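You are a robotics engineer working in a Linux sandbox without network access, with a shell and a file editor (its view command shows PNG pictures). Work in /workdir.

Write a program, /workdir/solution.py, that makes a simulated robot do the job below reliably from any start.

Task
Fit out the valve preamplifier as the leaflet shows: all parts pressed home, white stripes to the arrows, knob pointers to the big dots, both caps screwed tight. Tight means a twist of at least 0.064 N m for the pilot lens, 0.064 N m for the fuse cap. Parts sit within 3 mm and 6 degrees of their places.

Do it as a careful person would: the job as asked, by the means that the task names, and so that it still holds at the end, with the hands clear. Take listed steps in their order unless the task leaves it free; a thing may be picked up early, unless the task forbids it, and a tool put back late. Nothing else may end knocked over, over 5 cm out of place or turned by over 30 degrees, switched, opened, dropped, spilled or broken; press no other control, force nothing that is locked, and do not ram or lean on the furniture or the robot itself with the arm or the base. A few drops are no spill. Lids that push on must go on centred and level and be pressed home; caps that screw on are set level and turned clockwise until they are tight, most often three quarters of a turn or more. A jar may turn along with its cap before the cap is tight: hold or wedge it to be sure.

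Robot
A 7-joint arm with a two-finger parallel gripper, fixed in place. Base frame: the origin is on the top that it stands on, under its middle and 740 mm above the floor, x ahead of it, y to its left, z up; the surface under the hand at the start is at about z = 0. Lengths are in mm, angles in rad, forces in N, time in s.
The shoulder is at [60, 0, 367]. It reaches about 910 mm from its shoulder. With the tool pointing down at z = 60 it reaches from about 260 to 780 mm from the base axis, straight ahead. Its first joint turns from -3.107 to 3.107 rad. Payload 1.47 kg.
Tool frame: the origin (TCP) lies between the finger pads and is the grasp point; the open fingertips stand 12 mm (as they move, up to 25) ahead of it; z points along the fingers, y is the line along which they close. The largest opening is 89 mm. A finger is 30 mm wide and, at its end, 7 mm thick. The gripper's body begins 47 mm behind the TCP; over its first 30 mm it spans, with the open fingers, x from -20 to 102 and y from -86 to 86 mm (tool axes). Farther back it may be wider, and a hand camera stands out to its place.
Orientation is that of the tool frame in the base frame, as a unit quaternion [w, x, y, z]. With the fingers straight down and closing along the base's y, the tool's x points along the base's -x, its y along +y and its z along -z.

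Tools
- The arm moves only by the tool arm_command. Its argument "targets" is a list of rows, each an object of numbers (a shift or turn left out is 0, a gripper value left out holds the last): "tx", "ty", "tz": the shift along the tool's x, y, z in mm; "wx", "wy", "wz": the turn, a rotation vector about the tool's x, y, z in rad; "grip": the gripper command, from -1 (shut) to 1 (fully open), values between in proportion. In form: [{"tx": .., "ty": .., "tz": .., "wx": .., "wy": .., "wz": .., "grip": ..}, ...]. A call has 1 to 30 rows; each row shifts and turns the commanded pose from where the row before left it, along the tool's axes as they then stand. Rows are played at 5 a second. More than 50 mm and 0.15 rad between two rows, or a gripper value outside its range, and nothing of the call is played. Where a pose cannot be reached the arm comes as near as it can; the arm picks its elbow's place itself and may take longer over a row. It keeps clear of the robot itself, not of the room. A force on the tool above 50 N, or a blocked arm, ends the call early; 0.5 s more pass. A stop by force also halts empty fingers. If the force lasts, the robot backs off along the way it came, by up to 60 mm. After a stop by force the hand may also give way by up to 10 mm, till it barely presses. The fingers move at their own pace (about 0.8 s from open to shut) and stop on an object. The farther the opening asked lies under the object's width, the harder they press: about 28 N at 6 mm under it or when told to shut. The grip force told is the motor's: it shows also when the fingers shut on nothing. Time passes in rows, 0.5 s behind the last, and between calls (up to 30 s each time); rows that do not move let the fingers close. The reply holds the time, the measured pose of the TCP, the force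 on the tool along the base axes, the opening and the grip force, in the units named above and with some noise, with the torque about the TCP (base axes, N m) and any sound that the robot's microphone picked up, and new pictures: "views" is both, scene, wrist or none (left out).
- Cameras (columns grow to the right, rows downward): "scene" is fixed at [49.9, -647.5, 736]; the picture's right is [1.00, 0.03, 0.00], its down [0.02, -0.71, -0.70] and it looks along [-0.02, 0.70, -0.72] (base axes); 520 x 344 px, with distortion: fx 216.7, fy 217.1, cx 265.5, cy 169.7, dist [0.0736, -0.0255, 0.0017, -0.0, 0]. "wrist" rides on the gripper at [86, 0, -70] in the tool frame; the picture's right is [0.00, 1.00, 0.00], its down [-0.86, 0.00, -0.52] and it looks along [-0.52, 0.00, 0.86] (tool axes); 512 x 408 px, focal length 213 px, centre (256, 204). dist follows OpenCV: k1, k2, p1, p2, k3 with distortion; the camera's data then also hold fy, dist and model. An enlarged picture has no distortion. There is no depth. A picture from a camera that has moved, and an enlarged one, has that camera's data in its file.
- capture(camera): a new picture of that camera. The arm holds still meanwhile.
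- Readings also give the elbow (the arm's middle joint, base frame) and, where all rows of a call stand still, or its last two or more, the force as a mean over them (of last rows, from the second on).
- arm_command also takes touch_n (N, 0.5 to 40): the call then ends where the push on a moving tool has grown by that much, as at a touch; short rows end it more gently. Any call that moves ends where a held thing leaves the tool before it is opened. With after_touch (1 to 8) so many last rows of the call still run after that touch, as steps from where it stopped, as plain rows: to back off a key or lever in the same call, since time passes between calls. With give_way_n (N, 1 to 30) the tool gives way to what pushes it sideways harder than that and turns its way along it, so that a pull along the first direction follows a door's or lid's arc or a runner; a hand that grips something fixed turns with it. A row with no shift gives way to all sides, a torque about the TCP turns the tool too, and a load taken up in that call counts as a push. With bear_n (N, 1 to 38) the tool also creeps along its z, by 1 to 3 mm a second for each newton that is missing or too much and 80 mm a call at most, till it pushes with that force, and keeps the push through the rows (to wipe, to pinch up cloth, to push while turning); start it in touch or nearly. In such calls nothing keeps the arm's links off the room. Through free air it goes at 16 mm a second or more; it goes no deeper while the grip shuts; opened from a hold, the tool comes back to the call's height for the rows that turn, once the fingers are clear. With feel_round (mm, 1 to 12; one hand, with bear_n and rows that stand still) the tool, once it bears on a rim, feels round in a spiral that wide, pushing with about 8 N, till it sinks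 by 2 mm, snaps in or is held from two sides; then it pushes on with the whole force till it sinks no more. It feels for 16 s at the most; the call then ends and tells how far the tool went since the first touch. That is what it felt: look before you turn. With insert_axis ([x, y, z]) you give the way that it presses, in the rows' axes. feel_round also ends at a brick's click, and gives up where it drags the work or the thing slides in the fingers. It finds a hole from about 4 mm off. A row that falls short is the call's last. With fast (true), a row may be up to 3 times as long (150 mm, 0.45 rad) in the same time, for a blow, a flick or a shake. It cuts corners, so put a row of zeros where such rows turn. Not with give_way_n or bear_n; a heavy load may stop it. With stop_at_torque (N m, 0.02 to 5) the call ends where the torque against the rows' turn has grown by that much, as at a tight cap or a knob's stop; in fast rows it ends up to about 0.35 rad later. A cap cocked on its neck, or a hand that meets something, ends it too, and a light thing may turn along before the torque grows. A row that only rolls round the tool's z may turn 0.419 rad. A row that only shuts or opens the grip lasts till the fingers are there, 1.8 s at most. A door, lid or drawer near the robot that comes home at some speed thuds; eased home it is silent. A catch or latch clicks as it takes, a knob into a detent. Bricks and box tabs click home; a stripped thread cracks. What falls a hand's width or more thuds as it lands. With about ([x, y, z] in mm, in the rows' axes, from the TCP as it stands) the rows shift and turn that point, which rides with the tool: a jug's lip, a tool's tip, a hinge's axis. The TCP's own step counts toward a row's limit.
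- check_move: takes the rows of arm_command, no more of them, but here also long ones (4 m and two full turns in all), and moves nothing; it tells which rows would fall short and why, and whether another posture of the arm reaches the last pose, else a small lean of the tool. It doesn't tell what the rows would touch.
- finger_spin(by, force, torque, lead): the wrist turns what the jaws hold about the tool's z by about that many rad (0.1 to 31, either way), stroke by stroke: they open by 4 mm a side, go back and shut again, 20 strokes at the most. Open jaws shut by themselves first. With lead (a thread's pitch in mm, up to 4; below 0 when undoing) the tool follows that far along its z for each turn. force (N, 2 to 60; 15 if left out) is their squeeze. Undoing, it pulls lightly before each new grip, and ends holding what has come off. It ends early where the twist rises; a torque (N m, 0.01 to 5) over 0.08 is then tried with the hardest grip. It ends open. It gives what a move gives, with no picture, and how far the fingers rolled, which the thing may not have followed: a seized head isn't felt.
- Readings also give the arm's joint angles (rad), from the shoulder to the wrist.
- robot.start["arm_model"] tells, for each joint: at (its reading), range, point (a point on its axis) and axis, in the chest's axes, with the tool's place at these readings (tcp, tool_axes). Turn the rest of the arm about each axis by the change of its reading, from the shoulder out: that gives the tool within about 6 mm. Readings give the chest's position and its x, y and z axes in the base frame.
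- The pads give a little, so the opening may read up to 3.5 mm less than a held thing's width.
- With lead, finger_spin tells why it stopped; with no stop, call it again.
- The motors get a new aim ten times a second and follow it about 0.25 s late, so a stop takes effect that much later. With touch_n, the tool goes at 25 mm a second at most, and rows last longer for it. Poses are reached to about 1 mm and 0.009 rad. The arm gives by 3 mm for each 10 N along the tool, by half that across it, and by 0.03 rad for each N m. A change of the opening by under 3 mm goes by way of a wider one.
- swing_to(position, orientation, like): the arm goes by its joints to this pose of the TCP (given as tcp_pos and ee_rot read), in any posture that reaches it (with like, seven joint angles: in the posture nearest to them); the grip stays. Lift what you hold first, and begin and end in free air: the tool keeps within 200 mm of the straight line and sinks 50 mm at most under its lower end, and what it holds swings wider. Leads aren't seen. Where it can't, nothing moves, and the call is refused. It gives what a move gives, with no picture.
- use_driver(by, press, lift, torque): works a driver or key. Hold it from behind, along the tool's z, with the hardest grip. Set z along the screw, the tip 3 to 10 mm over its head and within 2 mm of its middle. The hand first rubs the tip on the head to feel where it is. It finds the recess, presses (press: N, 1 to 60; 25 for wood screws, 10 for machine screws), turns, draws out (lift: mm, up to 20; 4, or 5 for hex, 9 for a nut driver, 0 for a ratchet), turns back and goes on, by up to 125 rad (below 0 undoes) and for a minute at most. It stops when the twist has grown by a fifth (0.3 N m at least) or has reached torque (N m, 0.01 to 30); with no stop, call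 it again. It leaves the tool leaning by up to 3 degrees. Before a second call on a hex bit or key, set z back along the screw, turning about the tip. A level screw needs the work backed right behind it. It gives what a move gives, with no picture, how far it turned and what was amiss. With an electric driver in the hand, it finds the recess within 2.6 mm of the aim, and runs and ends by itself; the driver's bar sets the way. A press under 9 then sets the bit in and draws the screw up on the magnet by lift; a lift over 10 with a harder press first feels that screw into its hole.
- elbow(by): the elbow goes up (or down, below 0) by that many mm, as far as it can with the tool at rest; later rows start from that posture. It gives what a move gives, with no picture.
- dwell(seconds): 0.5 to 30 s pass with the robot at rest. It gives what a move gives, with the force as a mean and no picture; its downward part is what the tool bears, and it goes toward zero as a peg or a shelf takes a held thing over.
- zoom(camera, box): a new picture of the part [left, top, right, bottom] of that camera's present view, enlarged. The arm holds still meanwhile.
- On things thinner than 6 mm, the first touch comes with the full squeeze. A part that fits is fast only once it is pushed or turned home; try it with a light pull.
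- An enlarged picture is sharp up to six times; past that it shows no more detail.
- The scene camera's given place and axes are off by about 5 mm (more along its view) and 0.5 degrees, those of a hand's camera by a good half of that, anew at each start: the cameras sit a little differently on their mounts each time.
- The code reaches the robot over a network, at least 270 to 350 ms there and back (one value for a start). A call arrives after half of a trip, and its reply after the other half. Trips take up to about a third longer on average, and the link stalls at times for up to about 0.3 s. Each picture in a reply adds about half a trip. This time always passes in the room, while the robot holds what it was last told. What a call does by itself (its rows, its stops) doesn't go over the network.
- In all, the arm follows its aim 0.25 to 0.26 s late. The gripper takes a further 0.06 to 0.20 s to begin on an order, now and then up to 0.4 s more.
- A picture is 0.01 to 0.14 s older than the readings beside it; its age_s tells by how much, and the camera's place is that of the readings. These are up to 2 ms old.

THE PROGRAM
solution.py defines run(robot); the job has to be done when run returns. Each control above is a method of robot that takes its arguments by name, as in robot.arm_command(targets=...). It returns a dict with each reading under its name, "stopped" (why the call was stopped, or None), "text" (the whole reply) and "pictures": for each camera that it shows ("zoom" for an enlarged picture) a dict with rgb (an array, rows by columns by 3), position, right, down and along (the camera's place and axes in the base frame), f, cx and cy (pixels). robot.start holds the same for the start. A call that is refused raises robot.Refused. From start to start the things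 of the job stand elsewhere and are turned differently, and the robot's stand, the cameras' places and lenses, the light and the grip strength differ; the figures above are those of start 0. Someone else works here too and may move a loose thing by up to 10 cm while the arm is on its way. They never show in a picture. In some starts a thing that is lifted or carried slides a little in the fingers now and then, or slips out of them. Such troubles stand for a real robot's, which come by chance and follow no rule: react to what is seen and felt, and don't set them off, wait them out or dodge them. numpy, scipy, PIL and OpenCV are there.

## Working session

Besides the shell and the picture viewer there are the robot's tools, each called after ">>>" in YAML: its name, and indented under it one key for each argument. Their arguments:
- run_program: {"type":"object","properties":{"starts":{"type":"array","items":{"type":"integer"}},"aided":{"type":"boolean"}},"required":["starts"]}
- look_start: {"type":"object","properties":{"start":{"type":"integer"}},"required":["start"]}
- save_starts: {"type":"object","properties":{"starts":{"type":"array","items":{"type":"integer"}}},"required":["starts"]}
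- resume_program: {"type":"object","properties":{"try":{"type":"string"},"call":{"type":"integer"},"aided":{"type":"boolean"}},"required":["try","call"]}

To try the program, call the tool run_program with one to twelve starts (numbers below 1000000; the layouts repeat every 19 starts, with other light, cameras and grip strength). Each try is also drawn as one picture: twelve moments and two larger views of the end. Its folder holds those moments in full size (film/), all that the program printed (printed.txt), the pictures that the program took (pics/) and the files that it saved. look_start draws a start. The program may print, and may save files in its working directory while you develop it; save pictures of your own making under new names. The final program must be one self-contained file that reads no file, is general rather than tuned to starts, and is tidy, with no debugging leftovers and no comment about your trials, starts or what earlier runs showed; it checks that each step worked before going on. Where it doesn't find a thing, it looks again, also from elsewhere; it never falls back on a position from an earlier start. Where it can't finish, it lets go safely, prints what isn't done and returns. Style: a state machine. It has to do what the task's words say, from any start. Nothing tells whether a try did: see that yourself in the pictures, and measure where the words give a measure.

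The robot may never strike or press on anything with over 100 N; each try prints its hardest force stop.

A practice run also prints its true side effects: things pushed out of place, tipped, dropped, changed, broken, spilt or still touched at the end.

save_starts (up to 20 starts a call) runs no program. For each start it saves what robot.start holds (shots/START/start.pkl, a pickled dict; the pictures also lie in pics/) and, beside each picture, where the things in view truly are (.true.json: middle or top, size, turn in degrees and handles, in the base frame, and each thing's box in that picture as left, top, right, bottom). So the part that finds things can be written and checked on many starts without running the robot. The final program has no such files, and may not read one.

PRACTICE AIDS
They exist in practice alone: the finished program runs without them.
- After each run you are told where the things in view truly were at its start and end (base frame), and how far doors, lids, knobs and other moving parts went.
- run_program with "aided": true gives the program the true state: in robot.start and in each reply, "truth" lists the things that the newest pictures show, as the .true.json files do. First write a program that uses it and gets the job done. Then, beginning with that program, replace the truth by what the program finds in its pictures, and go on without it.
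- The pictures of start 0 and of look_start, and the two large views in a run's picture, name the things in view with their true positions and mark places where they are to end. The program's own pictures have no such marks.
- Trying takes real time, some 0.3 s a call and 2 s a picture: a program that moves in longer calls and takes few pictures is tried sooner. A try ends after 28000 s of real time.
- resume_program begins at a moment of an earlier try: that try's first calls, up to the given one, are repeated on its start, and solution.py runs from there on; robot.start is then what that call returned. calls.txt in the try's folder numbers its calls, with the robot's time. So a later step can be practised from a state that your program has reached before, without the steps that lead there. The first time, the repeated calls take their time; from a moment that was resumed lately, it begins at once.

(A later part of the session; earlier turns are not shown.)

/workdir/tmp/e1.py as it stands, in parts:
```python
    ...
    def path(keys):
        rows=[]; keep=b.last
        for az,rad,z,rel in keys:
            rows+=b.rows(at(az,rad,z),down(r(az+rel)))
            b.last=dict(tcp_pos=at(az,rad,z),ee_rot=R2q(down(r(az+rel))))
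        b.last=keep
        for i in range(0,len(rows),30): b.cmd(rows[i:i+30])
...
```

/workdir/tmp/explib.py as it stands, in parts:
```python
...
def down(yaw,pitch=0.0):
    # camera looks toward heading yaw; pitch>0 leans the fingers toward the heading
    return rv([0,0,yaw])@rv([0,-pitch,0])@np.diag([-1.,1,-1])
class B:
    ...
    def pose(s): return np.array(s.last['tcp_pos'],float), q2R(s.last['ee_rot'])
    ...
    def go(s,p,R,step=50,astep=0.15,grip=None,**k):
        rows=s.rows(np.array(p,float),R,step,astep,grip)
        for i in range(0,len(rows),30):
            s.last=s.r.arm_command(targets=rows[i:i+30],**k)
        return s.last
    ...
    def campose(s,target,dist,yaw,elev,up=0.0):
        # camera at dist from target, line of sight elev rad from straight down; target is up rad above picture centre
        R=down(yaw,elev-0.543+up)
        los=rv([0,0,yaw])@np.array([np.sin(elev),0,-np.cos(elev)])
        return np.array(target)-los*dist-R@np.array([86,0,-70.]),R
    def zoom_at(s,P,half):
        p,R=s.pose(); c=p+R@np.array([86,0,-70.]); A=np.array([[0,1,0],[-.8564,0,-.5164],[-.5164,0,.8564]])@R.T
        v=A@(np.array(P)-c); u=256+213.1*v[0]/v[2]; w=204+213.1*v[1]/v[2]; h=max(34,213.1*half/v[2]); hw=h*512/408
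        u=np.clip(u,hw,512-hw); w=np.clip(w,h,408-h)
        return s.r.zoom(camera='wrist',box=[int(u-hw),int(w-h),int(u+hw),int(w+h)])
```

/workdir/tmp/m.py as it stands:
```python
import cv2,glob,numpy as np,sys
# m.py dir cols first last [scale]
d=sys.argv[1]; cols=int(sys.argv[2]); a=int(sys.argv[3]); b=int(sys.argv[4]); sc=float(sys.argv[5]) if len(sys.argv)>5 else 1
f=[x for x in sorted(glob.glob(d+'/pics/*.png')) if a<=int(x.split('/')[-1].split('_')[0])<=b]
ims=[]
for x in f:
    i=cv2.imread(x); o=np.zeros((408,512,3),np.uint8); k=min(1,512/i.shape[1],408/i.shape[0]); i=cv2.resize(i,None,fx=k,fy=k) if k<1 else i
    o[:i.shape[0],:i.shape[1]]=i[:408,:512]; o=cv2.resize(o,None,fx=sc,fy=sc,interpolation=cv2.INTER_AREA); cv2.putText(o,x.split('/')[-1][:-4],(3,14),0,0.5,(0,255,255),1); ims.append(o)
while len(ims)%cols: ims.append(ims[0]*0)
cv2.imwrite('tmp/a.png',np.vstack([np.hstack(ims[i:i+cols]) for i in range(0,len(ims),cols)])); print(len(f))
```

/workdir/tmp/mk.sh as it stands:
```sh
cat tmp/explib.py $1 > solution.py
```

View /workdir/tmp/a.png

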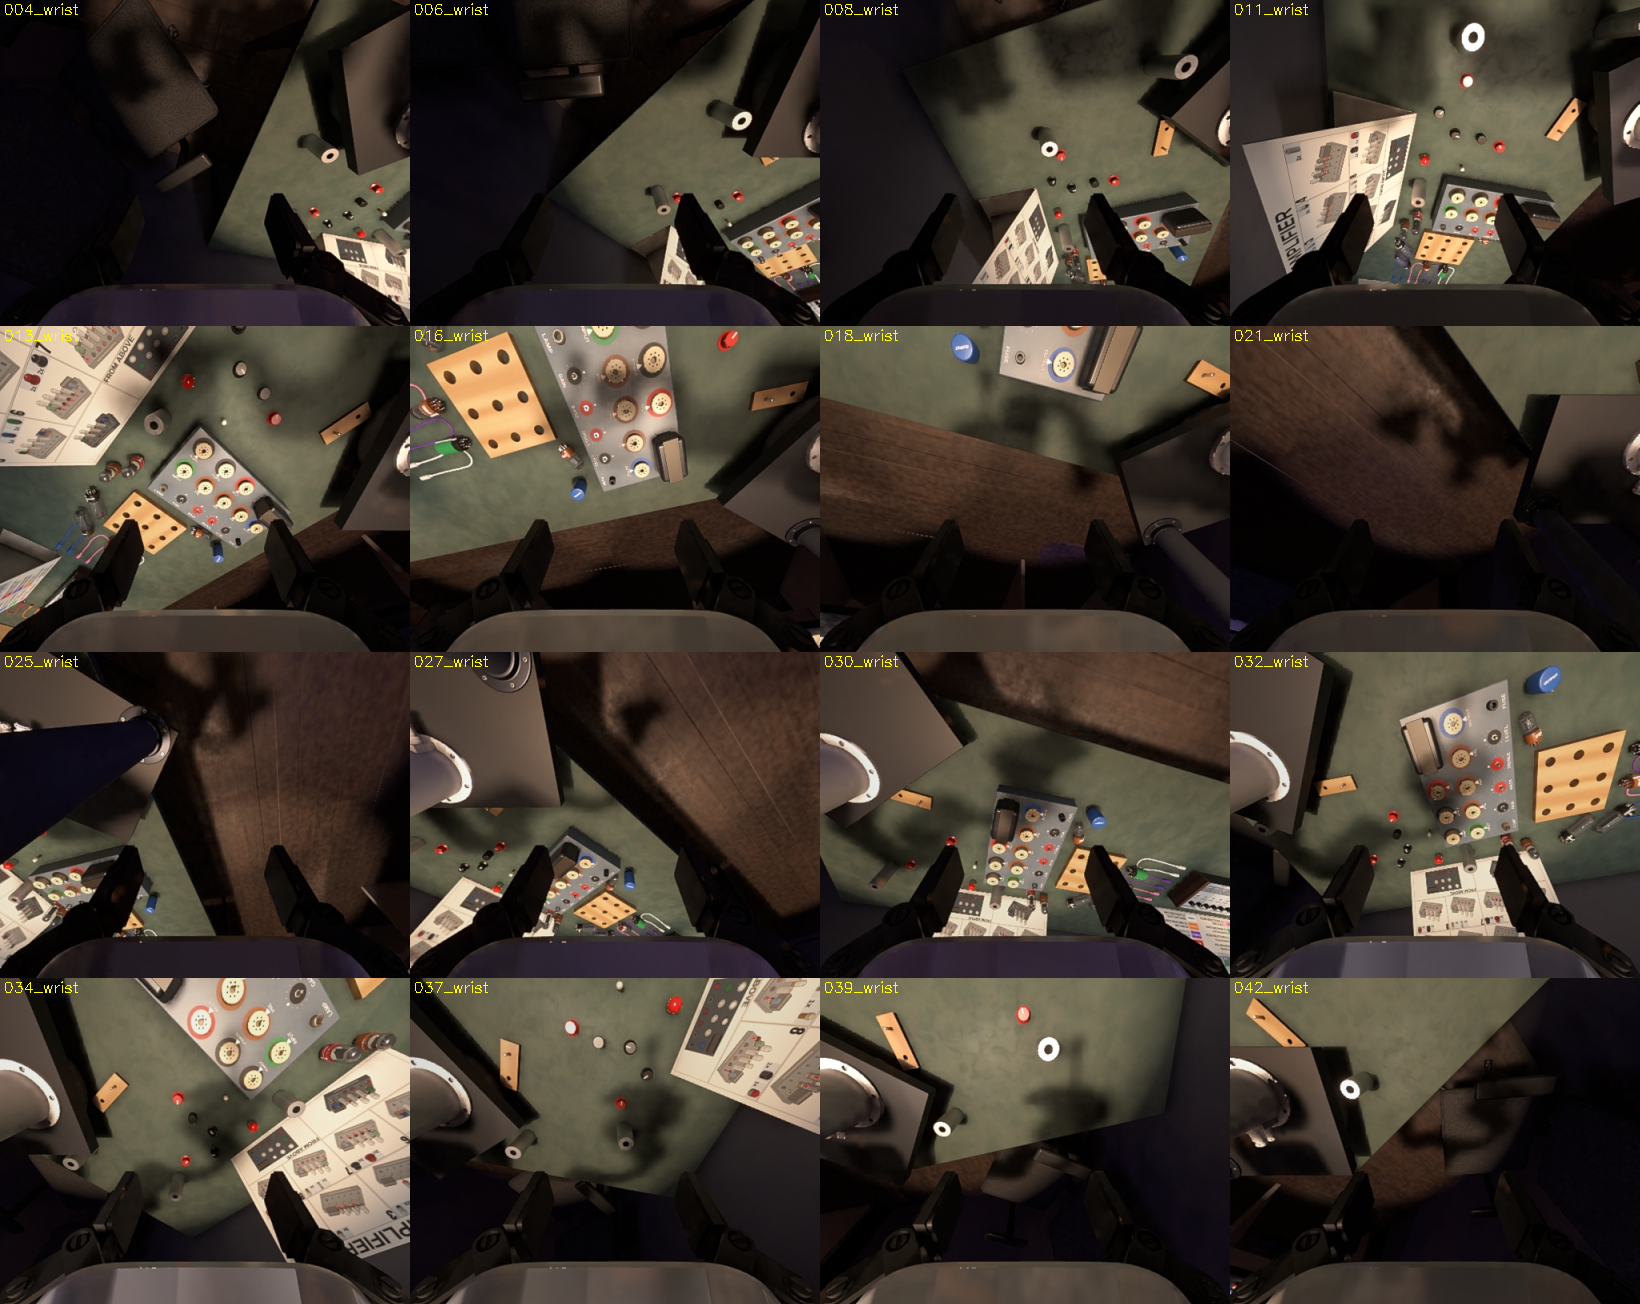

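>>> run_program:
  starts: [1,2,4,5,7,8,9,10]

```text
start 1: the program ran to its end; ended at 61 s after 35 calls; force stops 0; side effects: none; picture: runs/008_start1/film.png
truly, at the start (base frame, mm): preamplifier chassis middle [275.0, 390.0, 56.0], turned -90.0 degrees; short glass valve middle [135.0, 799.0, 39.0], turned -99.0 degrees; short glass valve middle [79.0, 652.0, 39.0], turned -76.0 degrees; short glass valve middle [434.0, 677.0, 39.0], turned 20.0 degrees; tall glass valve middle [90.0, 556.0, 19.0], turned -13.0 degrees; tall glass valve middle [111.0, 483.0, 19.0], turned 116.0 degrees; rectifier glass valve middle [401.0, 600.0, 47.0], turned -83.0 degrees; input transformer middle [259.0, 604.0, 41.0], turned -61.0 degrees; output transformer middle [101.0, 360.0, 35.0], turned -119.0 degrees; valve shield middle [429.0, 371.0, 43.0], turned -111.0 degrees; valve shield middle [231.0, 118.0, 43.0], turned -34.0 degrees; valve shield middle [318.0, 173.0, 43.0], turned 156.0 degrees; pointer knob middle [307.0, 88.0, 10.0], turned -135.0 degrees; pointer knob middle [411.0, -47.0, 10.0], turned 77.0 degrees; pointer knob middle [432.0, 165.0, 10.0], turned -25.0 degrees; pointer knob middle [280.0, -67.0, 10.0], turned 97.0 degrees
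truly, at the end (base frame, mm): preamplifier chassis middle [275.0, 390.0, 56.0], turned -90.0 degrees; short glass valve middle [135.0, 799.0, 39.0], turned -99.0 degrees; short glass valve middle [79.0, 652.0, 39.0], turned -76.0 degrees; short glass valve middle [434.0, 677.0, 39.0], turned 20.0 degrees; tall glass valve middle [90.0, 556.0, 19.0], turned -13.0 degrees; tall glass valve middle [111.0, 483.0, 19.0], turned 116.0 degrees; rectifier glass valve middle [401.0, 600.0, 47.0], turned -83.0 degrees; input transformer middle [259.0, 604.0, 41.0], turned -61.0 degrees; output transformer middle [101.0, 360.0, 35.0], turned -119.0 degrees; valve shield middle [429.0, 371.0, 43.0], turned -111.0 degrees; valve shield middle [231.0, 118.0, 43.0], turned -34.0 degrees; valve shield middle [318.0, 173.0, 43.0], turned 156.0 degrees; pointer knob middle [307.0, 88.0, 10.0], turned -135.0 degrees; pointer knob middle [411.0, -47.0, 10.0], turned 77.0 degrees; pointer knob middle [432.0, 165.0, 10.0], turned -25.0 degrees; pointer knob middle [280.0, -67.0, 10.0], turned 97.0 degrees
22.373047718042283 -0.0 337.6269522819577 [1.236, -0.578, -0.681, 2.3, -0.363, 1.326, -2.412]

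start 2: the program ran to its end; ended at 57 s after 35 calls; force stops 0; side effects: none; picture: runs/008_start2/film.png
truly, at the start (base frame, mm): preamplifier chassis middle [255.0, 355.0, 56.0], turned -92.0 degrees; cartridge fuse middle [259.0, 93.0, 16.0], turned 53.0 degrees; short glass valve middle [151.0, 684.0, 39.0], turned -158.0 degrees; short glass valve middle [441.0, 584.0, 39.0], turned -23.0 degrees; short glass valve middle [102.0, 485.0, 39.0], turned 177.0 degrees; tall glass valve middle [447.0, 499.0, 19.0], turned -176.0 degrees; tall glass valve middle [112.0, 587.0, 19.0], turned -46.0 degrees; rectifier glass valve middle [-1.0, 579.0, 47.0], turned 149.0 degrees; input transformer middle [485.0, 654.0, 35.0], turned -73.0 degrees; output transformer middle [470.0, 719.0, 35.0], turned -148.0 degrees; valve shield middle [422.0, 395.0, 43.0], turned -165.0 degrees; valve shield middle [389.0, 14.0, 43.0], turned -49.0 degrees; valve shield middle [524.0, 9.0, 43.0], turned 132.0 degrees; pointer knob middle [326.0, -69.0, 10.0], turned 81.0 degrees; pointer knob middle [46.0, 383.0, 10.0], turned -14.0 degrees; pointer knob middle [345.0, 148.0, 10.0], turned 49.0 degrees
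truly, at the end (base frame, mm): preamplifier chassis middle [255.0, 355.0, 56.0], turned -92.0 degrees; short glass valve middle [151.0, 684.0, 39.0], turned -158.0 degrees; short glass valve middle [441.0, 584.0, 39.0], turned -23.0 degrees; short glass valve middle [102.0, 485.0, 39.0], turned 177.0 degrees; tall glass valve middle [447.0, 499.0, 19.0], turned -176.0 degrees; tall glass valve middle [112.0, 587.0, 19.0], turned -46.0 degrees; rectifier glass valve middle [-1.0, 579.0, 47.0], turned 149.0 degrees; input transformer middle [485.0, 654.0, 35.0], turned -73.0 degrees; output transformer middle [470.0, 719.0, 35.0], turned -148.0 degrees; valve shield middle [422.0, 395.0, 43.0], turned -165.0 degrees; valve shield middle [389.0, 14.0, 43.0], turned -49.0 degrees; valve shield middle [524.0, 9.0, 43.0], turned 132.0 degrees; pointer knob middle [326.0, -69.0, 10.0], turned 81.0 degrees; pointer knob middle [46.0, 383.0, 10.0], turned -14.0 degrees; pointer knob middle [345.0, 148.0, 10.0], turned 49.0 degrees; pointer knob middle [393.0, 275.0, 10.0], turned 85.0 degrees
43.865004336146306 -0.0 316.1349956638537 [0.641, 0.056, 0.127, 1.93, -0.007, 1.155, -2.372]

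start 4: the program ran to its end; ended at 61 s after 35 calls; force stops 0; side effects: none; picture: runs/008_start4/film.png
truly, at the start (base frame, mm): preamplifier chassis middle [275.0, 390.0, 56.0], turned -90.0 degrees; cartridge fuse middle [213.0, 176.0, 16.0], turned 79.0 degrees; short glass valve middle [109.0, 572.0, 39.0], turned -89.0 degrees; short glass valve middle [258.0, 757.0, 45.0], turned -45.0 degrees; short glass valve middle [59.0, 657.0, 39.0], turned -163.0 degrees; tall glass valve middle [442.0, 711.0, 19.0], turned 43.0 degrees; tall glass valve middle [413.0, 482.0, 19.0], turned -155.0 degrees; rectifier glass valve middle [428.0, 550.0, 47.0], turned -57.0 degrees; input transformer middle [24.0, 773.0, 35.0], turned -6.0 degrees; output transformer middle [99.0, 358.0, 35.0], turned -178.0 degrees; valve shield middle [290.0, 104.0, 43.0], turned -137.0 degrees; valve shield middle [362.0, 142.0, 43.0], turned -13.0 degrees; valve shield middle [431.0, 192.0, 43.0], turned 138.0 degrees; pointer knob middle [301.0, 22.0, 10.0], turned -68.0 degrees; pointer knob middle [493.0, 129.0, 10.0], turned 159.0 degrees; pointer knob middle [430.0, 304.0, 10.0], turned 121.0 degrees
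truly, at the end (base frame, mm): preamplifier chassis middle [275.0, 390.0, 56.0], turned -90.0 degrees; short glass valve middle [109.0, 572.0, 39.0], turned -89.0 degrees; short glass valve middle [258.0, 757.0, 45.0], turned -45.0 degrees; short glass valve middle [59.0, 657.0, 39.0], turned -163.0 degrees; tall glass valve middle [442.0, 711.0, 19.0], turned 43.0 degrees; tall glass valve middle [413.0, 482.0, 19.0], turned -155.0 degrees; rectifier glass valve middle [428.0, 550.0, 47.0], turned -57.0 degrees; input transformer middle [24.0, 773.0, 35.0], turned -6.0 degrees; output transformer middle [99.0, 358.0, 35.0], turned -178.0 degrees; valve shield middle [290.0, 104.0, 43.0], turned -137.0 degrees; valve shield middle [362.0, 142.0, 43.0], turned -13.0 degrees; valve shield middle [431.0, 192.0, 43.0], turned 138.0 degrees; pointer knob middle [301.0, 22.0, 10.0], turned -68.0 degrees; pointer knob middle [493.0, 129.0, 10.0], turned 159.0 degrees; pointer knob middle [502.0, 26.0, 10.0], turned 88.0 degrees; pilot bulb middle [357.0, 65.0, 14.0], turned -148.0 degrees
21.789405342485324 -0.0 338.21059465751466 [1.244, -0.569, -0.721, 2.342, -0.38, 1.269, -2.416]

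start 5: the program ran to its end; ended at 51 s after 34 calls; force stops 0; side effects: none; picture: runs/008_start5/film.png
truly, at the start (base frame, mm): preamplifier chassis middle [390.0, -275.0, 56.0], turned 180.0 degrees; cartridge fuse middle [218.0, -63.0, 16.0], turned -2.0 degrees; short glass valve middle [791.0, -371.0, 39.0], turned 142.0 degrees; short glass valve middle [464.0, -116.0, 39.0], turned -165.0 degrees; short glass valve middle [580.0, -95.0, 39.0], turned -106.0 degrees; tall glass valve middle [636.0, -484.0, 18.0], turned 33.0 degrees; tall glass valve middle [429.0, -449.0, 19.0], turned 83.0 degrees; rectifier glass valve middle [726.0, -490.0, 16.0], turned -108.0 degrees; input transformer middle [383.0, -88.0, 35.0], turned -14.0 degrees; output transformer middle [572.0, -24.0, 35.0], turned -155.0 degrees; valve shield middle [97.0, -516.0, 43.0], turned -69.0 degrees; valve shield middle [108.0, -380.0, 43.0], turned -7.0 degrees; valve shield middle [23.0, -187.0, 43.0], turned -125.0 degrees; pointer knob middle [182.0, -363.0, 10.0], turned -119.0 degrees; pointer knob middle [318.0, -103.0, 10.0], turned -34.0 degrees; pointer knob middle [312.0, -445.0, 10.0], turned 180.0 degrees
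truly, at the end (base frame, mm): preamplifier chassis middle [390.0, -275.0, 56.0], turned 180.0 degrees; cartridge fuse middle [218.0, -63.0, 16.0], turned -2.0 degrees; short glass valve middle [791.0, -371.0, 39.0], turned 142.0 degrees; short glass valve middle [464.0, -116.0, 39.0], turned -165.0 degrees; short glass valve middle [580.0, -95.0, 39.0], turned -106.0 degrees; tall glass valve middle [636.0, -484.0, 18.0], turned 33.0 degrees; tall glass valve middle [429.0, -449.0, 19.0], turned 83.0 degrees; rectifier glass valve middle [726.0, -490.0, 16.0], turned -108.0 degrees; input transformer middle [383.0, -88.0, 35.0], turned -14.0 degrees; output transformer middle [572.0, -24.0, 35.0], turned -155.0 degrees; valve shield middle [97.0, -516.0, 43.0], turned -69.0 degrees; valve shield middle [108.0, -380.0, 43.0], turned -7.0 degrees; valve shield middle [23.0, -187.0, 43.0], turned -125.0 degrees; pointer knob middle [182.0, -363.0, 10.0], turned -119.0 degrees; pointer knob middle [318.0, -103.0, 10.0], turned -34.0 degrees; pointer knob middle [312.0, -445.0, 10.0], turned 180.0 degrees
-59.809620318319205 -0.0 59.809620318319205 [-1.122, -0.358, 0.072, 2.414, 0.028, 1.084, 2.073]

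start 7: the program ran to its end; ended at 58 s after 35 calls; force stops 0; side effects: none; picture: runs/008_start7/film.png
truly, at the start (base frame, mm): preamplifier chassis middle [286.0, 336.0, 56.0], turned -90.0 degrees; short glass valve middle [72.0, 464.0, 39.0], turned 61.0 degrees; short glass valve middle [42.0, 660.0, 39.0], turned 107.0 degrees; short glass valve middle [127.0, 542.0, 39.0], turned 134.0 degrees; tall glass valve middle [284.0, 753.0, 18.0], turned 82.0 degrees; tall glass valve middle [474.0, 634.0, 19.0], turned -57.0 degrees; rectifier glass valve middle [121.0, 314.0, 47.0], turned -69.0 degrees; input transformer middle [477.0, 714.0, 35.0], turned 55.0 degrees; output transformer middle [62.0, 552.0, 35.0], turned -66.0 degrees; valve shield middle [433.0, 421.0, 43.0], turned 63.0 degrees; valve shield middle [401.0, -120.0, 43.0], turned 97.0 degrees; valve shield middle [439.0, 213.0, 43.0], turned -77.0 degrees; pointer knob middle [506.0, 53.0, 10.0], turned 83.0 degrees; pointer knob middle [429.0, -20.0, 10.0], turned -137.0 degrees; pointer knob middle [440.0, 144.0, 10.0], turned 74.0 degrees; pointer knob middle [233.0, -26.0, 10.0], turned -104.0 degrees
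truly, at the end (base frame, mm): preamplifier chassis middle [286.0, 336.0, 56.0], turned -90.0 degrees; short glass valve middle [72.0, 464.0, 39.0], turned 61.0 degrees; short glass valve middle [42.0, 660.0, 39.0], turned 107.0 degrees; short glass valve middle [127.0, 542.0, 39.0], turned 134.0 degrees; tall glass valve middle [284.0, 753.0, 18.0], turned 82.0 degrees; tall glass valve middle [474.0, 634.0, 19.0], turned -57.0 degrees; rectifier glass valve middle [121.0, 314.0, 47.0], turned -69.0 degrees; input transformer middle [477.0, 714.0, 35.0], turned 55.0 degrees; output transformer middle [62.0, 552.0, 35.0], turned -66.0 degrees; valve shield middle [433.0, 421.0, 43.0], turned 63.0 degrees; valve shield middle [401.0, -120.0, 43.0], turned 97.0 degrees; valve shield middle [439.0, 213.0, 43.0], turned -77.0 degrees; pointer knob middle [506.0, 53.0, 10.0], turned 83.0 degrees; pointer knob middle [429.0, -20.0, 10.0], turned -137.0 degrees; pointer knob middle [440.0, 144.0, 10.0], turned 74.0 degrees; pointer knob middle [233.0, -26.0, 10.0], turned -104.0 degrees
25.46750980644994 -0.0 334.5324901935501 [0.993, -0.438, -0.492, 2.424, -0.225, 1.119, -2.501]

start 8: the program ran to its end; ended at 60 s after 35 calls; force stops 0; side effects: none; picture: runs/008_start8/film.png
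truly, at the start (base frame, mm): preamplifier chassis middle [462.0, -146.0, 56.0], turned -135.0 degrees; short glass valve middle [445.0, 183.0, 39.0], turned -122.0 degrees; short glass valve middle [167.0, 209.0, 18.0], turned 54.0 degrees; short glass valve middle [278.0, -98.0, 39.0], turned 118.0 degrees; tall glass valve middle [352.0, 3.0, 19.0], turned 100.0 degrees; tall glass valve middle [209.0, -10.0, 19.0], turned -171.0 degrees; rectifier glass valve middle [249.0, -213.0, 47.0], turned -133.0 degrees; input transformer middle [366.0, 236.0, 35.0], turned 129.0 degrees; output transformer middle [399.0, 43.0, 35.0], turned 146.0 degrees; valve shield middle [796.0, -231.0, 43.0], turned 19.0 degrees; valve shield middle [699.0, -412.0, 43.0], turned 118.0 degrees; valve shield middle [673.0, -146.0, 43.0], turned -10.0 degrees; pointer knob middle [603.0, -195.0, 10.0], turned 124.0 degrees; pointer knob middle [742.0, -194.0, 10.0], turned 81.0 degrees; pointer knob middle [722.0, -94.0, 10.0], turned -123.0 degrees; pointer knob middle [621.0, -267.0, 10.0], turned -112.0 degrees
truly, at the end (base frame, mm): preamplifier chassis middle [462.0, -146.0, 56.0], turned -135.0 degrees; short glass valve middle [445.0, 183.0, 39.0], turned -122.0 degrees; short glass valve middle [278.0, -98.0, 39.0], turned 118.0 degrees; tall glass valve middle [352.0, 3.0, 19.0], turned 100.0 degrees; tall glass valve middle [209.0, -10.0, 19.0], turned -171.0 degrees; rectifier glass valve middle [249.0, -213.0, 47.0], turned -133.0 degrees; input transformer middle [366.0, 236.0, 35.0], turned 129.0 degrees; output transformer middle [399.0, 43.0, 35.0], turned 146.0 degrees; valve shield middle [796.0, -231.0, 43.0], turned 19.0 degrees; valve shield middle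 [699.0, -412.0, 43.0], turned 118.0 degrees; valve shield middle [673.0, -146.0, 43.0], turned -10.0 degrees; pointer knob middle [603.0, -195.0, 10.0], turned 124.0 degrees; pointer knob middle [742.0, -194.0, 10.0], turned 81.0 degrees; pointer knob middle [621.0, -267.0, 10.0], turned -112.0 degrees; pilot lens middle [803.0, -351.0, 16.0], turned -96.0 degrees; fuse cap middle [839.0, -105.0, 12.0], turned 70.0 degrees
4.567686804433006 -0.0 355.432313195567 [1.456, -0.569, -1.265, 2.34, -0.621, 1.082, -2.574]

start 9: the program ran to its end; ended at 51 s after 34 calls; force stops 0; side effects: none; picture: runs/008_start9/film.png
truly, at the start (base frame, mm): preamplifier chassis middle [335.0, -208.0, 56.0], turned 180.0 degrees; cartridge fuse middle [61.0, -196.0, 16.0], turned -37.0 degrees; short glass valve middle [693.0, -393.0, 39.0], turned 62.0 degrees; short glass valve middle [635.0, -360.0, 39.0], turned -106.0 degrees; short glass valve middle [450.0, -379.0, 39.0], turned -121.0 degrees; tall glass valve middle [737.0, -292.0, 19.0], turned -4.0 degrees; tall glass valve middle [580.0, -395.0, 19.0], turned 0.0 degrees; rectifier glass valve middle [377.0, -371.0, 47.0], turned 154.0 degrees; input transformer middle [590.0, -12.0, 35.0], turned -50.0 degrees; output transformer middle [484.0, -34.0, 35.0], turned -91.0 degrees; valve shield middle [211.0, -39.0, 43.0], turned -79.0 degrees; valve shield middle [197.0, -376.0, 43.0], turned 32.0 degrees; valve shield middle [44.0, -317.0, 43.0], turned 83.0 degrees; pointer knob middle [-76.0, -489.0, 10.0], turned 153.0 degrees; pointer knob middle [338.0, -61.0, 10.0], turned -159.0 degrees; pointer knob middle [64.0, -258.0, 10.0], turned 101.0 degrees
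truly, at the end (base frame, mm): preamplifier chassis middle [335.0, -208.0, 56.0], turned 180.0 degrees; short glass valve middle [693.0, -393.0, 39.0], turned 62.0 degrees; short glass valve middle [635.0, -360.0, 39.0], turned -106.0 degrees; short glass valve middle [450.0, -379.0, 39.0], turned -121.0 degrees; tall glass valve middle [737.0, -292.0, 19.0], turned -4.0 degrees; tall glass valve middle [580.0, -395.0, 19.0], turned 0.0 degrees; rectifier glass valve middle [377.0, -371.0, 47.0], turned 154.0 degrees; input transformer middle [590.0, -12.0, 35.0], turned -50.0 degrees; output transformer middle [484.0, -34.0, 35.0], turned -91.0 degrees; valve shield middle [211.0, -39.0, 43.0], turned -79.0 degrees; valve shield middle [197.0, -376.0, 43.0], turned 32.0 degrees; valve shield middle [44.0, -317.0, 43.0], turned 83.0 degrees; pointer knob middle [-76.0, -489.0, 10.0], turned 153.0 degrees; pointer knob middle [338.0, -61.0, 10.0], turned -159.0 degrees; pointer knob middle [64.0, -258.0, 10.0], turned 101.0 degrees; pointer knob middle [135.0, -189.0, 10.0], turned -82.0 degrees
-69.91003104125642 -0.0 69.91003104125642 [-1.264, -0.089, 0.042, 2.046, 0.003, 1.185, 1.918]

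start 10: the program ran to its end; ended at 58 s after 35 calls; force stops 0; side effects: none; picture: runs/008_start10/film.png
truly, at the start (base frame, mm): preamplifier chassis middle [386.0, 128.0, 56.0], turned -43.0 degrees; short glass valve middle [763.0, 120.0, 39.0], turned -107.0 degrees; short glass valve middle [636.0, 108.0, 39.0], turned -110.0 degrees; short glass valve middle [435.0, 470.0, 39.0], turned 146.0 degrees; tall glass valve middle [688.0, 281.0, 59.0], turned -155.0 degrees; tall glass valve middle [751.0, 250.0, 19.0], turned 120.0 degrees; rectifier glass valve middle [473.0, 364.0, 47.0], turned -86.0 degrees; input transformer middle [497.0, 222.0, 35.0], turned -54.0 degrees; output transformer middle [376.0, 411.0, 35.0], turned 74.0 degrees; valve shield middle [259.0, -168.0, 43.0], turned -72.0 degrees; valve shield middle [283.0, -311.0, 43.0], turned 52.0 degrees; valve shield middle [144.0, -312.0, 43.0], turned -179.0 degrees; pointer knob middle [479.0, -70.0, 10.0], turned -71.0 degrees; pointer knob middle [414.0, -124.0, 10.0], turned -154.0 degrees; pointer knob middle [355.0, -75.0, 10.0], turned -108.0 degrees; pointer knob middle [339.0, -145.0, 10.0], turned -47.0 degrees
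truly, at the end (base frame, mm): preamplifier chassis middle [386.0, 128.0, 56.0], turned -43.0 degrees; cartridge fuse middle [164.0, -89.0, 16.0], turned 15.0 degrees; short glass valve middle [763.0, 120.0, 39.0], turned -107.0 degrees; short glass valve middle [636.0, 108.0, 39.0], turned -110.0 degrees; short glass valve middle [435.0, 470.0, 39.0], turned 146.0 degrees; tall glass valve middle [688.0, 281.0, 59.0], turned -155.0 degrees; tall glass valve middle [751.0, 250.0, 19.0], turned 120.0 degrees; rectifier glass valve middle [473.0, 364.0, 47.0], turned -86.0 degrees; input transformer middle [497.0, 222.0, 35.0], turned -54.0 degrees; output transformer middle [376.0, 411.0, 35.0], turned 74.0 degrees; valve shield middle [259.0, -168.0, 43.0], turned -72.0 degrees; valve shield middle [283.0, -311.0, 43.0], turned 52.0 degrees; valve shield middle [144.0, -312.0, 43.0], turned -179.0 degrees; pointer knob middle [479.0, -70.0, 10.0], turned -71.0 degrees; pointer knob middle [414.0, -124.0, 10.0], turned -154.0 degrees; pointer knob middle [355.0, -75.0, 10.0], turned -108.0 degrees
31.771030488751293 -0.0 328.2289695112487 [0.206, 0.087, 0.356, 2.063, -0.037, 0.997, -2.56]
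```

```bash
cd /workdir; cat > tmp/dv.py <<'E'
import cv2,glob,json,numpy as np,os
def load(d,kinds=('wrist','zoom'),a=0,b=99999):
    out=[]
    for f in sorted(glob.glob(d+'/pics/*.json'),key=lambda f:int(os.path.basename(f).split('_')[0])):
        n=os.path.basename(f)[:-5]
        if 'true' in n: continue
        i,k=n.split('_')
        if k in kinds and a<=int(i)<=b:
            p=json.load(open(f)); p['rgb']=cv2.imread(f[:-5]+'.png')[:,:,::-1].copy(); p['name']=n; out.append(p)
    return out
def proj(p,P):
    A=np.array([p['right'],p['down'],p['along']]); v=(P-np.array(p['position']))@A.T
    z=np.maximum(v[...,2],1e-3)
    return np.stack([p['f']*v[...,0]/z+p['cx']-.5,p['f']*v[...,1]/z+p['cy']-.5],-1)
def ray(p,uv):
    A=np.array([p['right'],p['down'],p['along']]); uv=np.array(uv,float)
    return np.stack([(uv[...,0]+.5-p['cx'])/p['f'],(uv[...,1]+.5-p['cy'])/p['f'],np.ones(uv.shape[:-1])],-1)@A
def hit(p,uv,z):
    d=ray(p,uv); c=np.array(p['position']); return c+d*((z-c[2])/d[...,2])[...,None]
def truth(s):
    T={}
    for c in ['scene','wrist']:
        for t in json.load(open(f'/workdir/shots/{s%19}/pics/000_{c}.true.json'))['things']: T[(t['name'],tuple(t['centre']))]=t
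    return list(T.values())
E
cat > tmp/ortho.py <<'E'
import sys; sys.path.insert(0,'tmp')
from dv import *
def ortho(d,z=0):
    V=load(d,('wrist',))
    xs=np.arange(-300,1000,2.); ys=np.arange(-800,1000,2.)
    X,Y=np.meshgrid(xs,ys,indexing='ij'); P=np.stack([X,Y,X*0+z],-1)
    best=np.zeros(X.shape); out=np.zeros(X.shape+(3,),np.uint8)
    for p in V:
        uv=proj(p,P).astype(np.float32); ok=(uv[...,0]>0)&(uv[...,0]<511)&(uv[...,1]>0)&(uv[...,1]<235)
        dd=P-np.array(p['position']); w=ok*(-dd[...,2]/np.linalg.norm(dd,axis=-1))
        im=cv2.remap(p['rgb'],uv[...,0],uv[...,1],1); m=w>best; out[m]=im[m]; best=np.maximum(best,w)
    out=np.ascontiguousarray(out[:,:,::-1])
    for k in range(-200,1000,200): cv2.line(out,(0,(k+300)//2),(899,(k+300)//2),(90,90,0),1)
    for k in range(-600,1000,200): cv2.line(out,((k+800)//2,0),((k+800)//2,649),(90,90,0) if k else (0,200,200),1)
    cv2.line(out,(0,150),(899,150),(0,200,200),1)
    return out
i=[ortho('runs/'+d) for d in ['007_start0','008_start2','008_start8','008_start9']]
cv2.imwrite('tmp/a.png',np.vstack([np.hstack(i[:2]),np.hstack(i[2:])]))
E
python3 tmp/ortho.py
```

```text
(no output)
```

View /workdir/tmp/a.png

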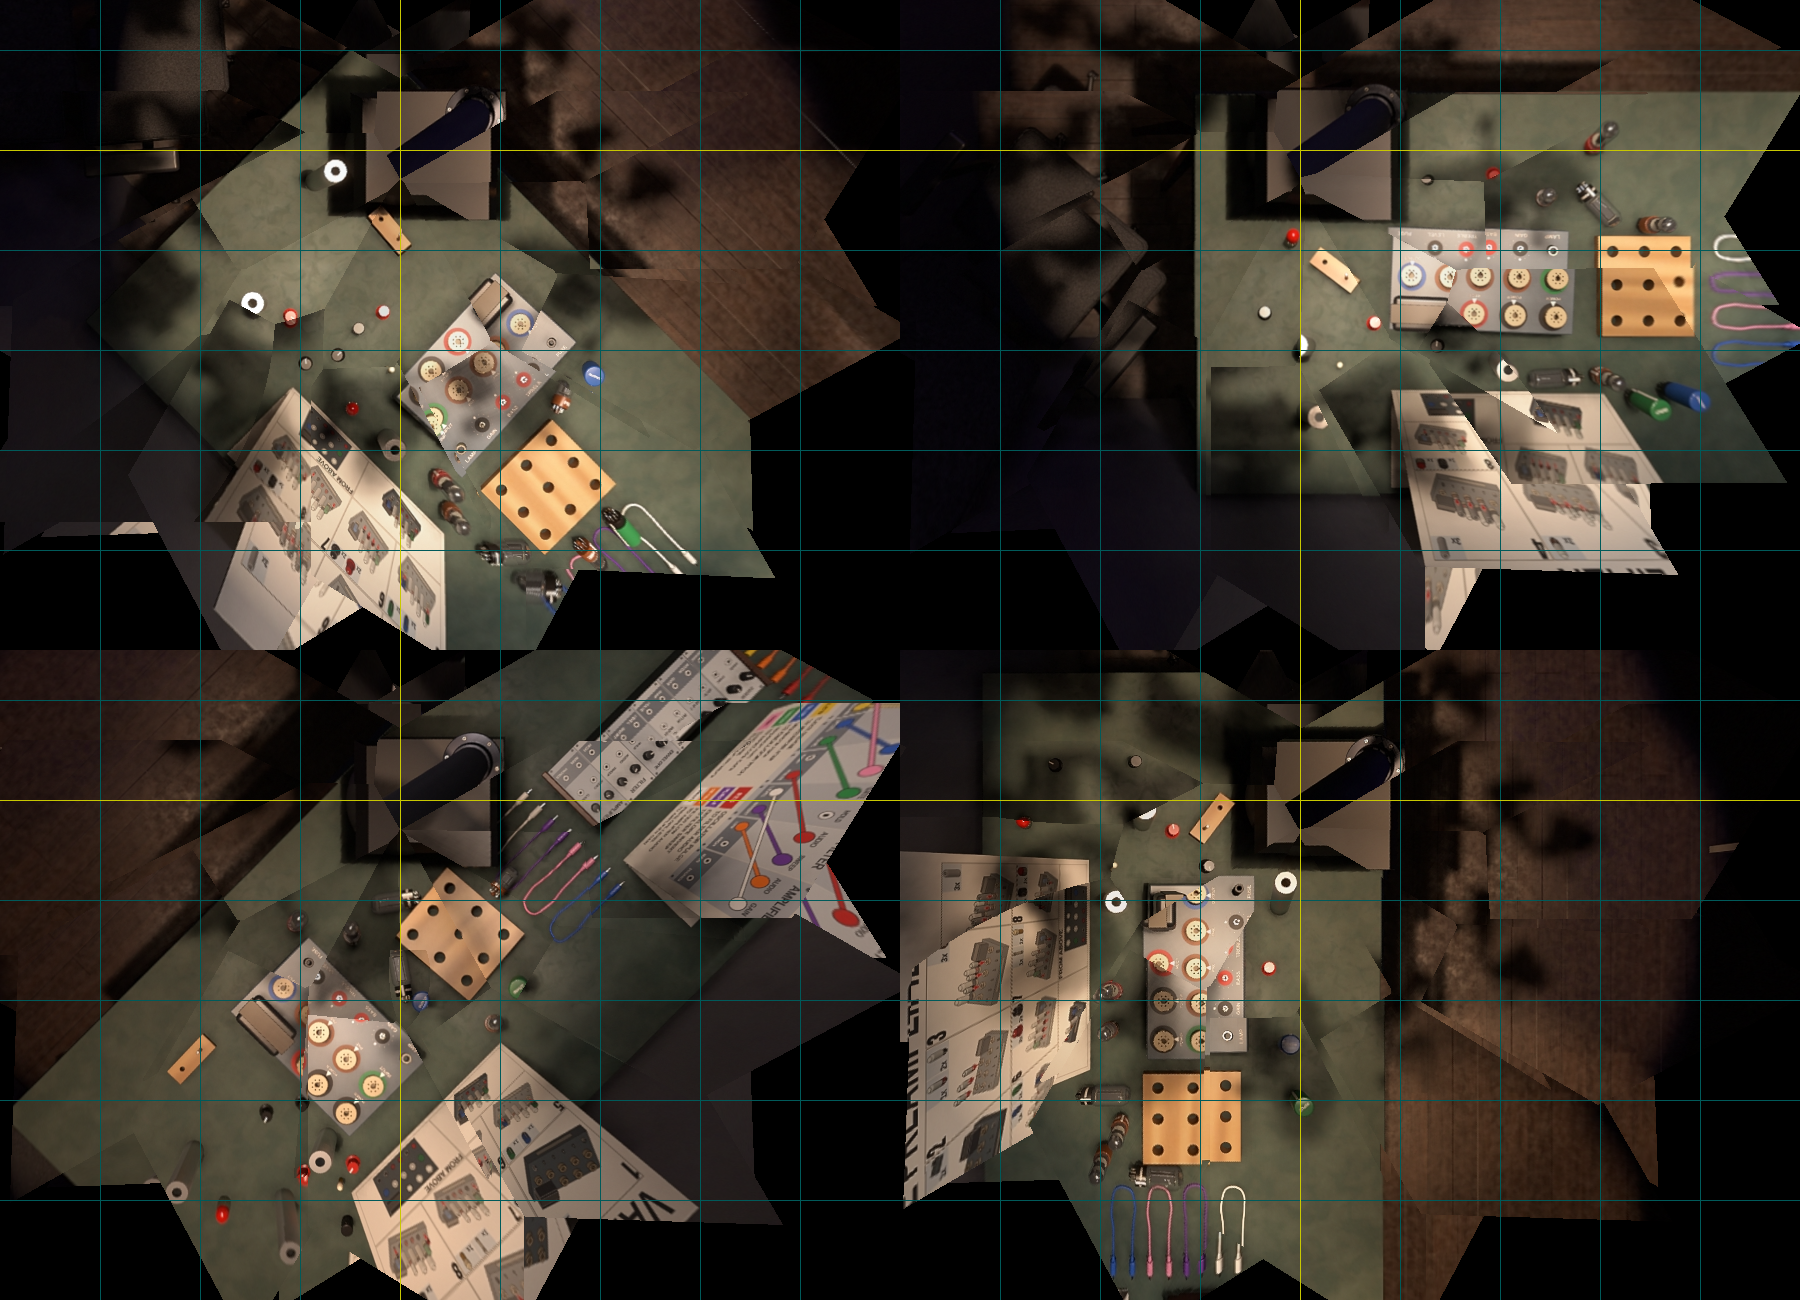

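```bash
cd /workdir
cat > tmp/e1.py <<'E'
def run(robot):
    b=B(robot); r=np.radians
    def look(P,dist,yaw,elev,up=0.2):
        p,R=b.campose(P,dist,r(yaw),r(elev),up)
        p0,R0=b.pose()
        h0=np.degrees(np.arctan2(-R0[1,0],-R0[0,0])); a0=np.degrees(np.arctan2(p0[1],p0[0]-60)); a1=np.degrees(np.arctan2(p[1],p[0]-60))
        hm=((h0-a0)%360+(yaw-a1)%360+a0+a1)/2
        m=(p0+p)/2; m[2]=max(m[2],280); b.go(m,down(r(hm))); b.go(p,R)
        if 'out of reach' in b.last['text']: print('short',P,yaw)
    C=np.array([488,-177,55.])
    for yaw,el in ((90,15),(180,20),(270,20),(40,35)):
        look(C,340,yaw,el)
        b.zoom_at(C,150)
        for dx in (-105,0,105): b.zoom_at(C+[dx,0,0],75)
    for P,half,vs in (([621,75,35],48,((60,50),(300,50))),([692,94,39],48,((60,50),(300,50))),([359,-23,10],25,((90,50),(270,50),(180,5))),([274,33,16],50,((120,45),(240,45))),
                      ([502,-334,19],62,((300,5),(230,30))),([358,-334,43],55,((270,50),(180,30))),([760,-190,20],110,((60,30),(290,40)))):
        for yaw,el in vs:
            look(P,280,yaw,el,0.1); b.zoom_at(P,half)
    for P in ([200,-330,0],[350,60,0]):
        look(P,330,200,0); robot.capture(camera='wrist')
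E
sh tmp/mk.sh tmp/e1.py
```

```text
(no output)
```

>>> run_program:
  starts: [3]

```text
start 3: the program ran to its end; ended at 134 s after 75 calls; force stops 0; side effects: none; picture: runs/009_start3/film.png
truly, at the start (base frame, mm): preamplifier chassis middle [488.0, -177.0, 56.0], turned 180.0 degrees; cartridge fuse middle [274.0, 33.0, 16.0], turned -7.0 degrees; short glass valve middle [802.0, 8.0, 39.0], turned -166.0 degrees; short glass valve middle [692.0, 94.0, 39.0], turned 151.0 degrees; short glass valve middle [830.0, -249.0, 45.0], turned -17.0 degrees; tall glass valve middle [806.0, -339.0, 19.0], turned 100.0 degrees; tall glass valve middle [502.0, -334.0, 19.0], turned 67.0 degrees; rectifier glass valve middle [877.0, -42.0, 47.0], turned -114.0 degrees; input transformer middle [611.0, -337.0, 35.0], turned 133.0 degrees; output transformer middle [621.0, 75.0, 35.0], turned -109.0 degrees; valve shield middle [222.0, -235.0, 43.0], turned -164.0 degrees; valve shield middle [358.0, -334.0, 43.0], turned -142.0 degrees; valve shield middle [228.0, -465.0, 43.0], turned -89.0 degrees; pointer knob middle [165.0, -77.0, 10.0], turned 57.0 degrees; pointer knob middle [359.0, -23.0, 10.0], turned 63.0 degrees; pointer knob middle [493.0, 49.0, 10.0], turned -137.0 degrees
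truly, at the end (base frame, mm): preamplifier chassis middle [488.0, -177.0, 56.0], turned 180.0 degrees; short glass valve middle [802.0, 8.0, 39.0], turned -166.0 degrees; short glass valve middle [692.0, 94.0, 39.0], turned 151.0 degrees; short glass valve middle [830.0, -249.0, 45.0], turned -17.0 degrees; tall glass valve middle [806.0, -339.0, 19.0], turned 100.0 degrees; tall glass valve middle [502.0, -334.0, 19.0], turned 67.0 degrees; rectifier glass valve middle [877.0, -42.0, 47.0], turned -114.0 degrees; input transformer middle [611.0, -337.0, 35.0], turned 133.0 degrees; output transformer middle [621.0, 75.0, 35.0], turned -109.0 degrees; valve shield middle [222.0, -235.0, 43.0], turned -164.0 degrees; valve shield middle [358.0, -334.0, 43.0], turned -142.0 degrees; valve shield middle [228.0, -465.0, 43.0], turned -89.0 degrees; pointer knob middle [165.0, -77.0, 10.0], turned 57.0 degrees; pointer knob middle [359.0, -23.0, 10.0], turned 63.0 degrees; pointer knob middle [493.0, 49.0, 10.0], turned -137.0 degrees; pointer knob middle [44.0, -236.0, 10.0], turned 35.0 degrees
```

```bash
cd /workdir; python3 tmp/m.py runs/009_start3 6 1 999 0.62
```

```text
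33
```

View /workdir/tmp/a.png

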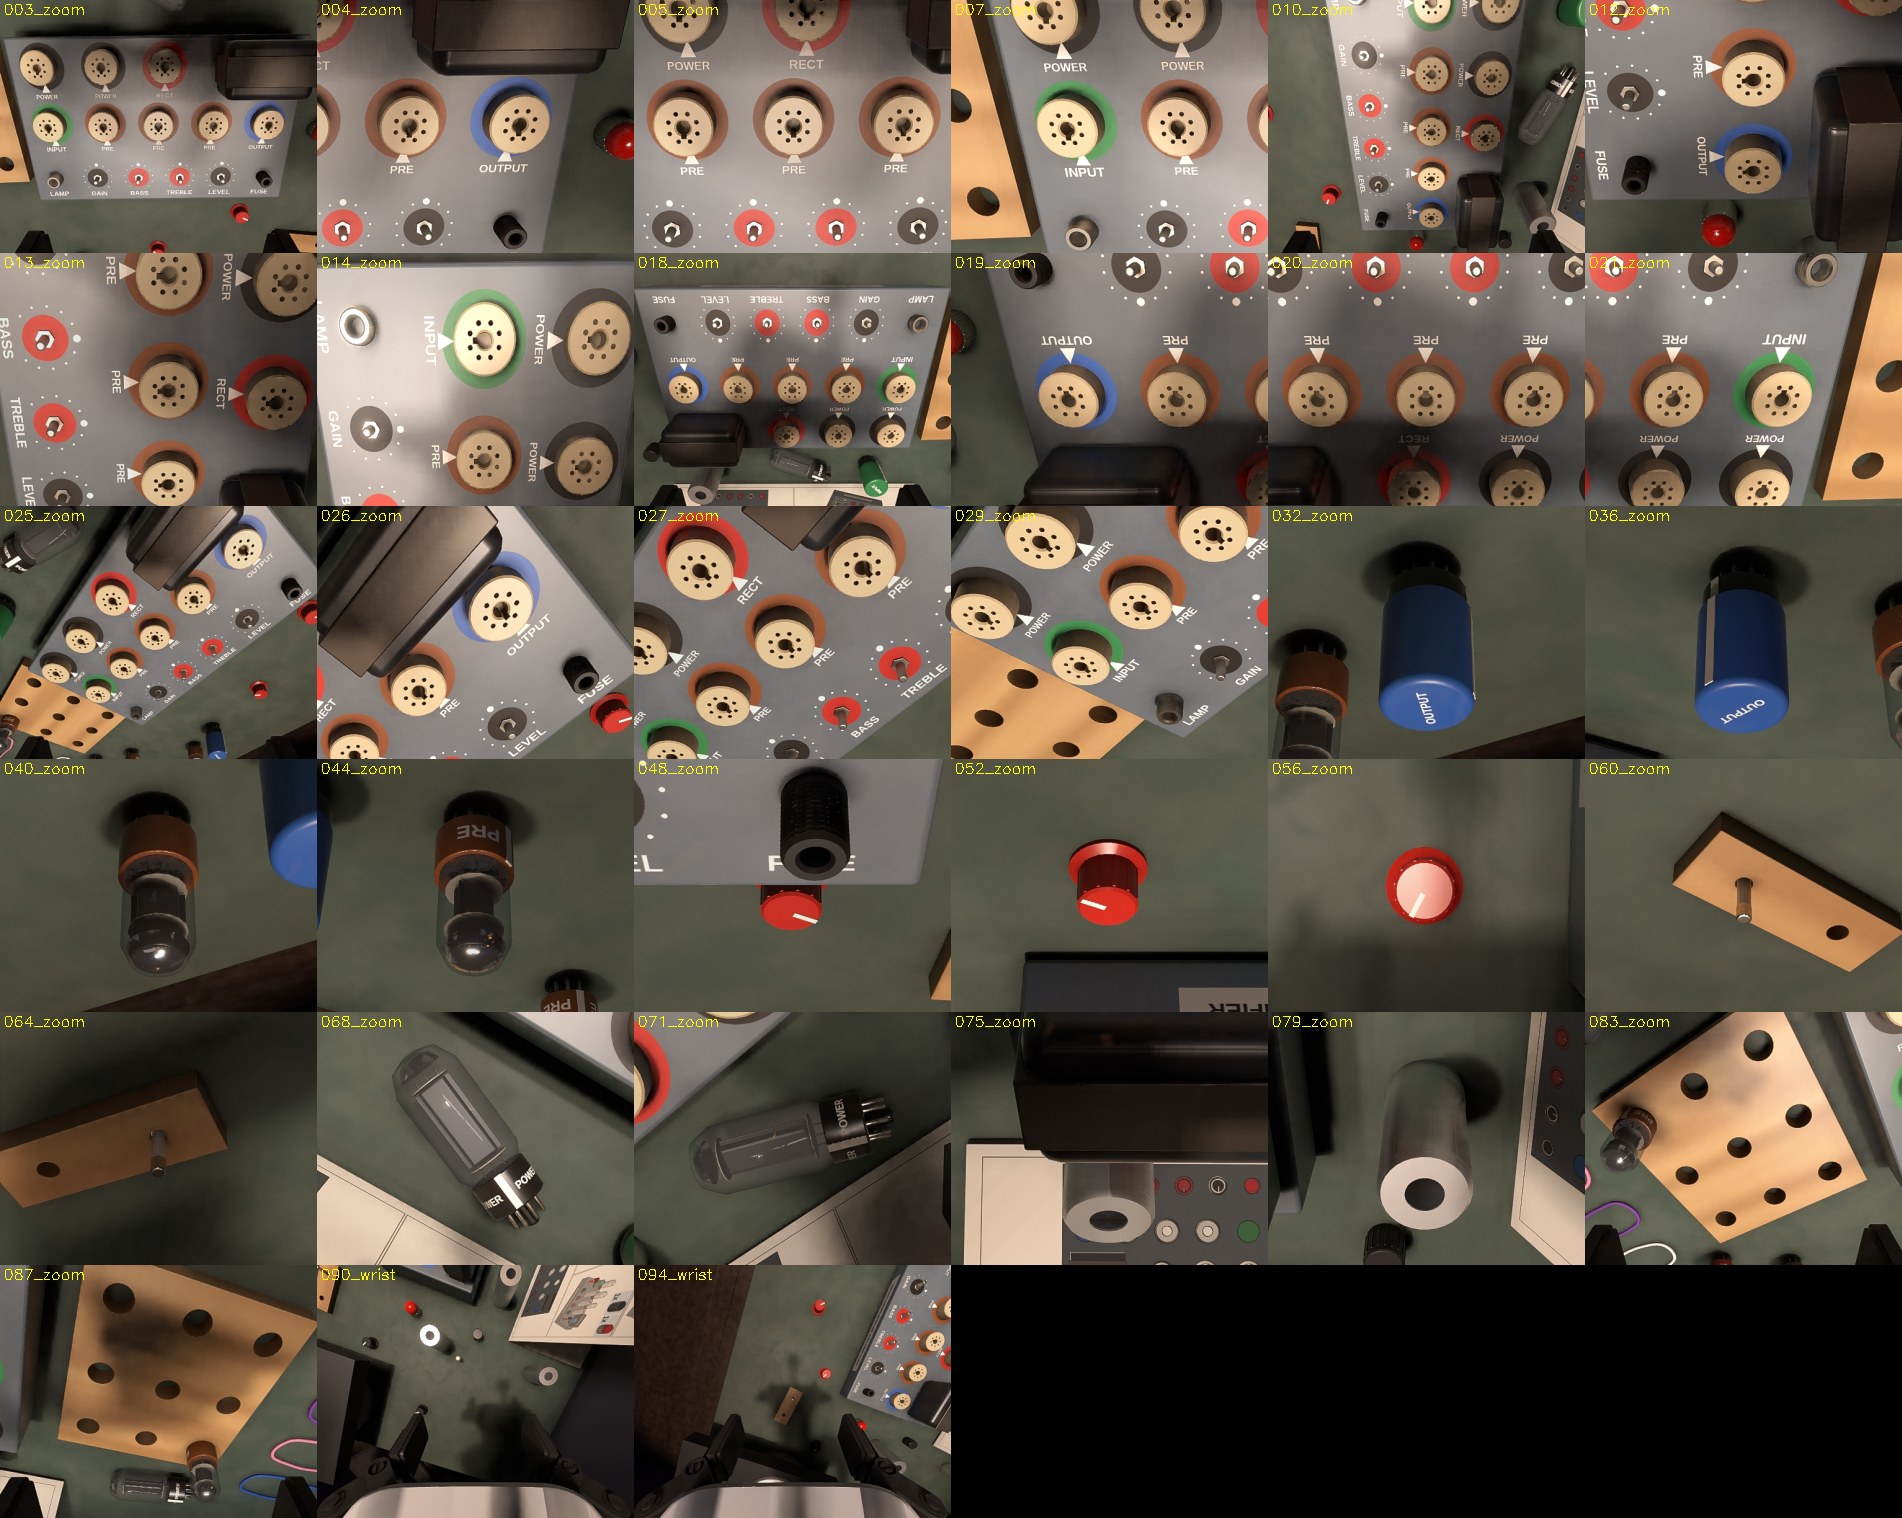

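```bash
cd /workdir; cat > tmp/o2.py <<'E'
import sys; sys.path.insert(0,'tmp')
from dv import *
V={p['name'][:3]:p for p in load('runs/009_start3')}
def ortho(p,z,k=2.5):
    xs=np.arange(-180,180,1/k); ys=np.arange(115,-115,-1/k)
    X,Y=np.meshgrid(xs,ys); P=np.stack([488-X,-177-Y,X*0+z],-1)
    uv=proj(p,P).astype(np.float32); return cv2.remap(p['rgb'],uv[...,0],uv[...,1],1)[:,:,::-1]
o=[]
for z in (45,60):
    a=(ortho(V['003'],z)*.5+ortho(V['018'],z)*.5).astype(np.uint8)
    for x in range(-150,151,50): cv2.line(a,(int((x+180)*2.5),0),(int((x+180)*2.5),600),(0,255,255),1)
    for y in range(-100,101,50): cv2.line(a,(0,int((115-y)*2.5)),(900,int((115-y)*2.5)),(0,255,255),1)
    o.append(a)
cv2.imwrite('tmp/a.png',np.hstack(o))
E
python3 tmp/o2.py
```

```text
(no output)
```

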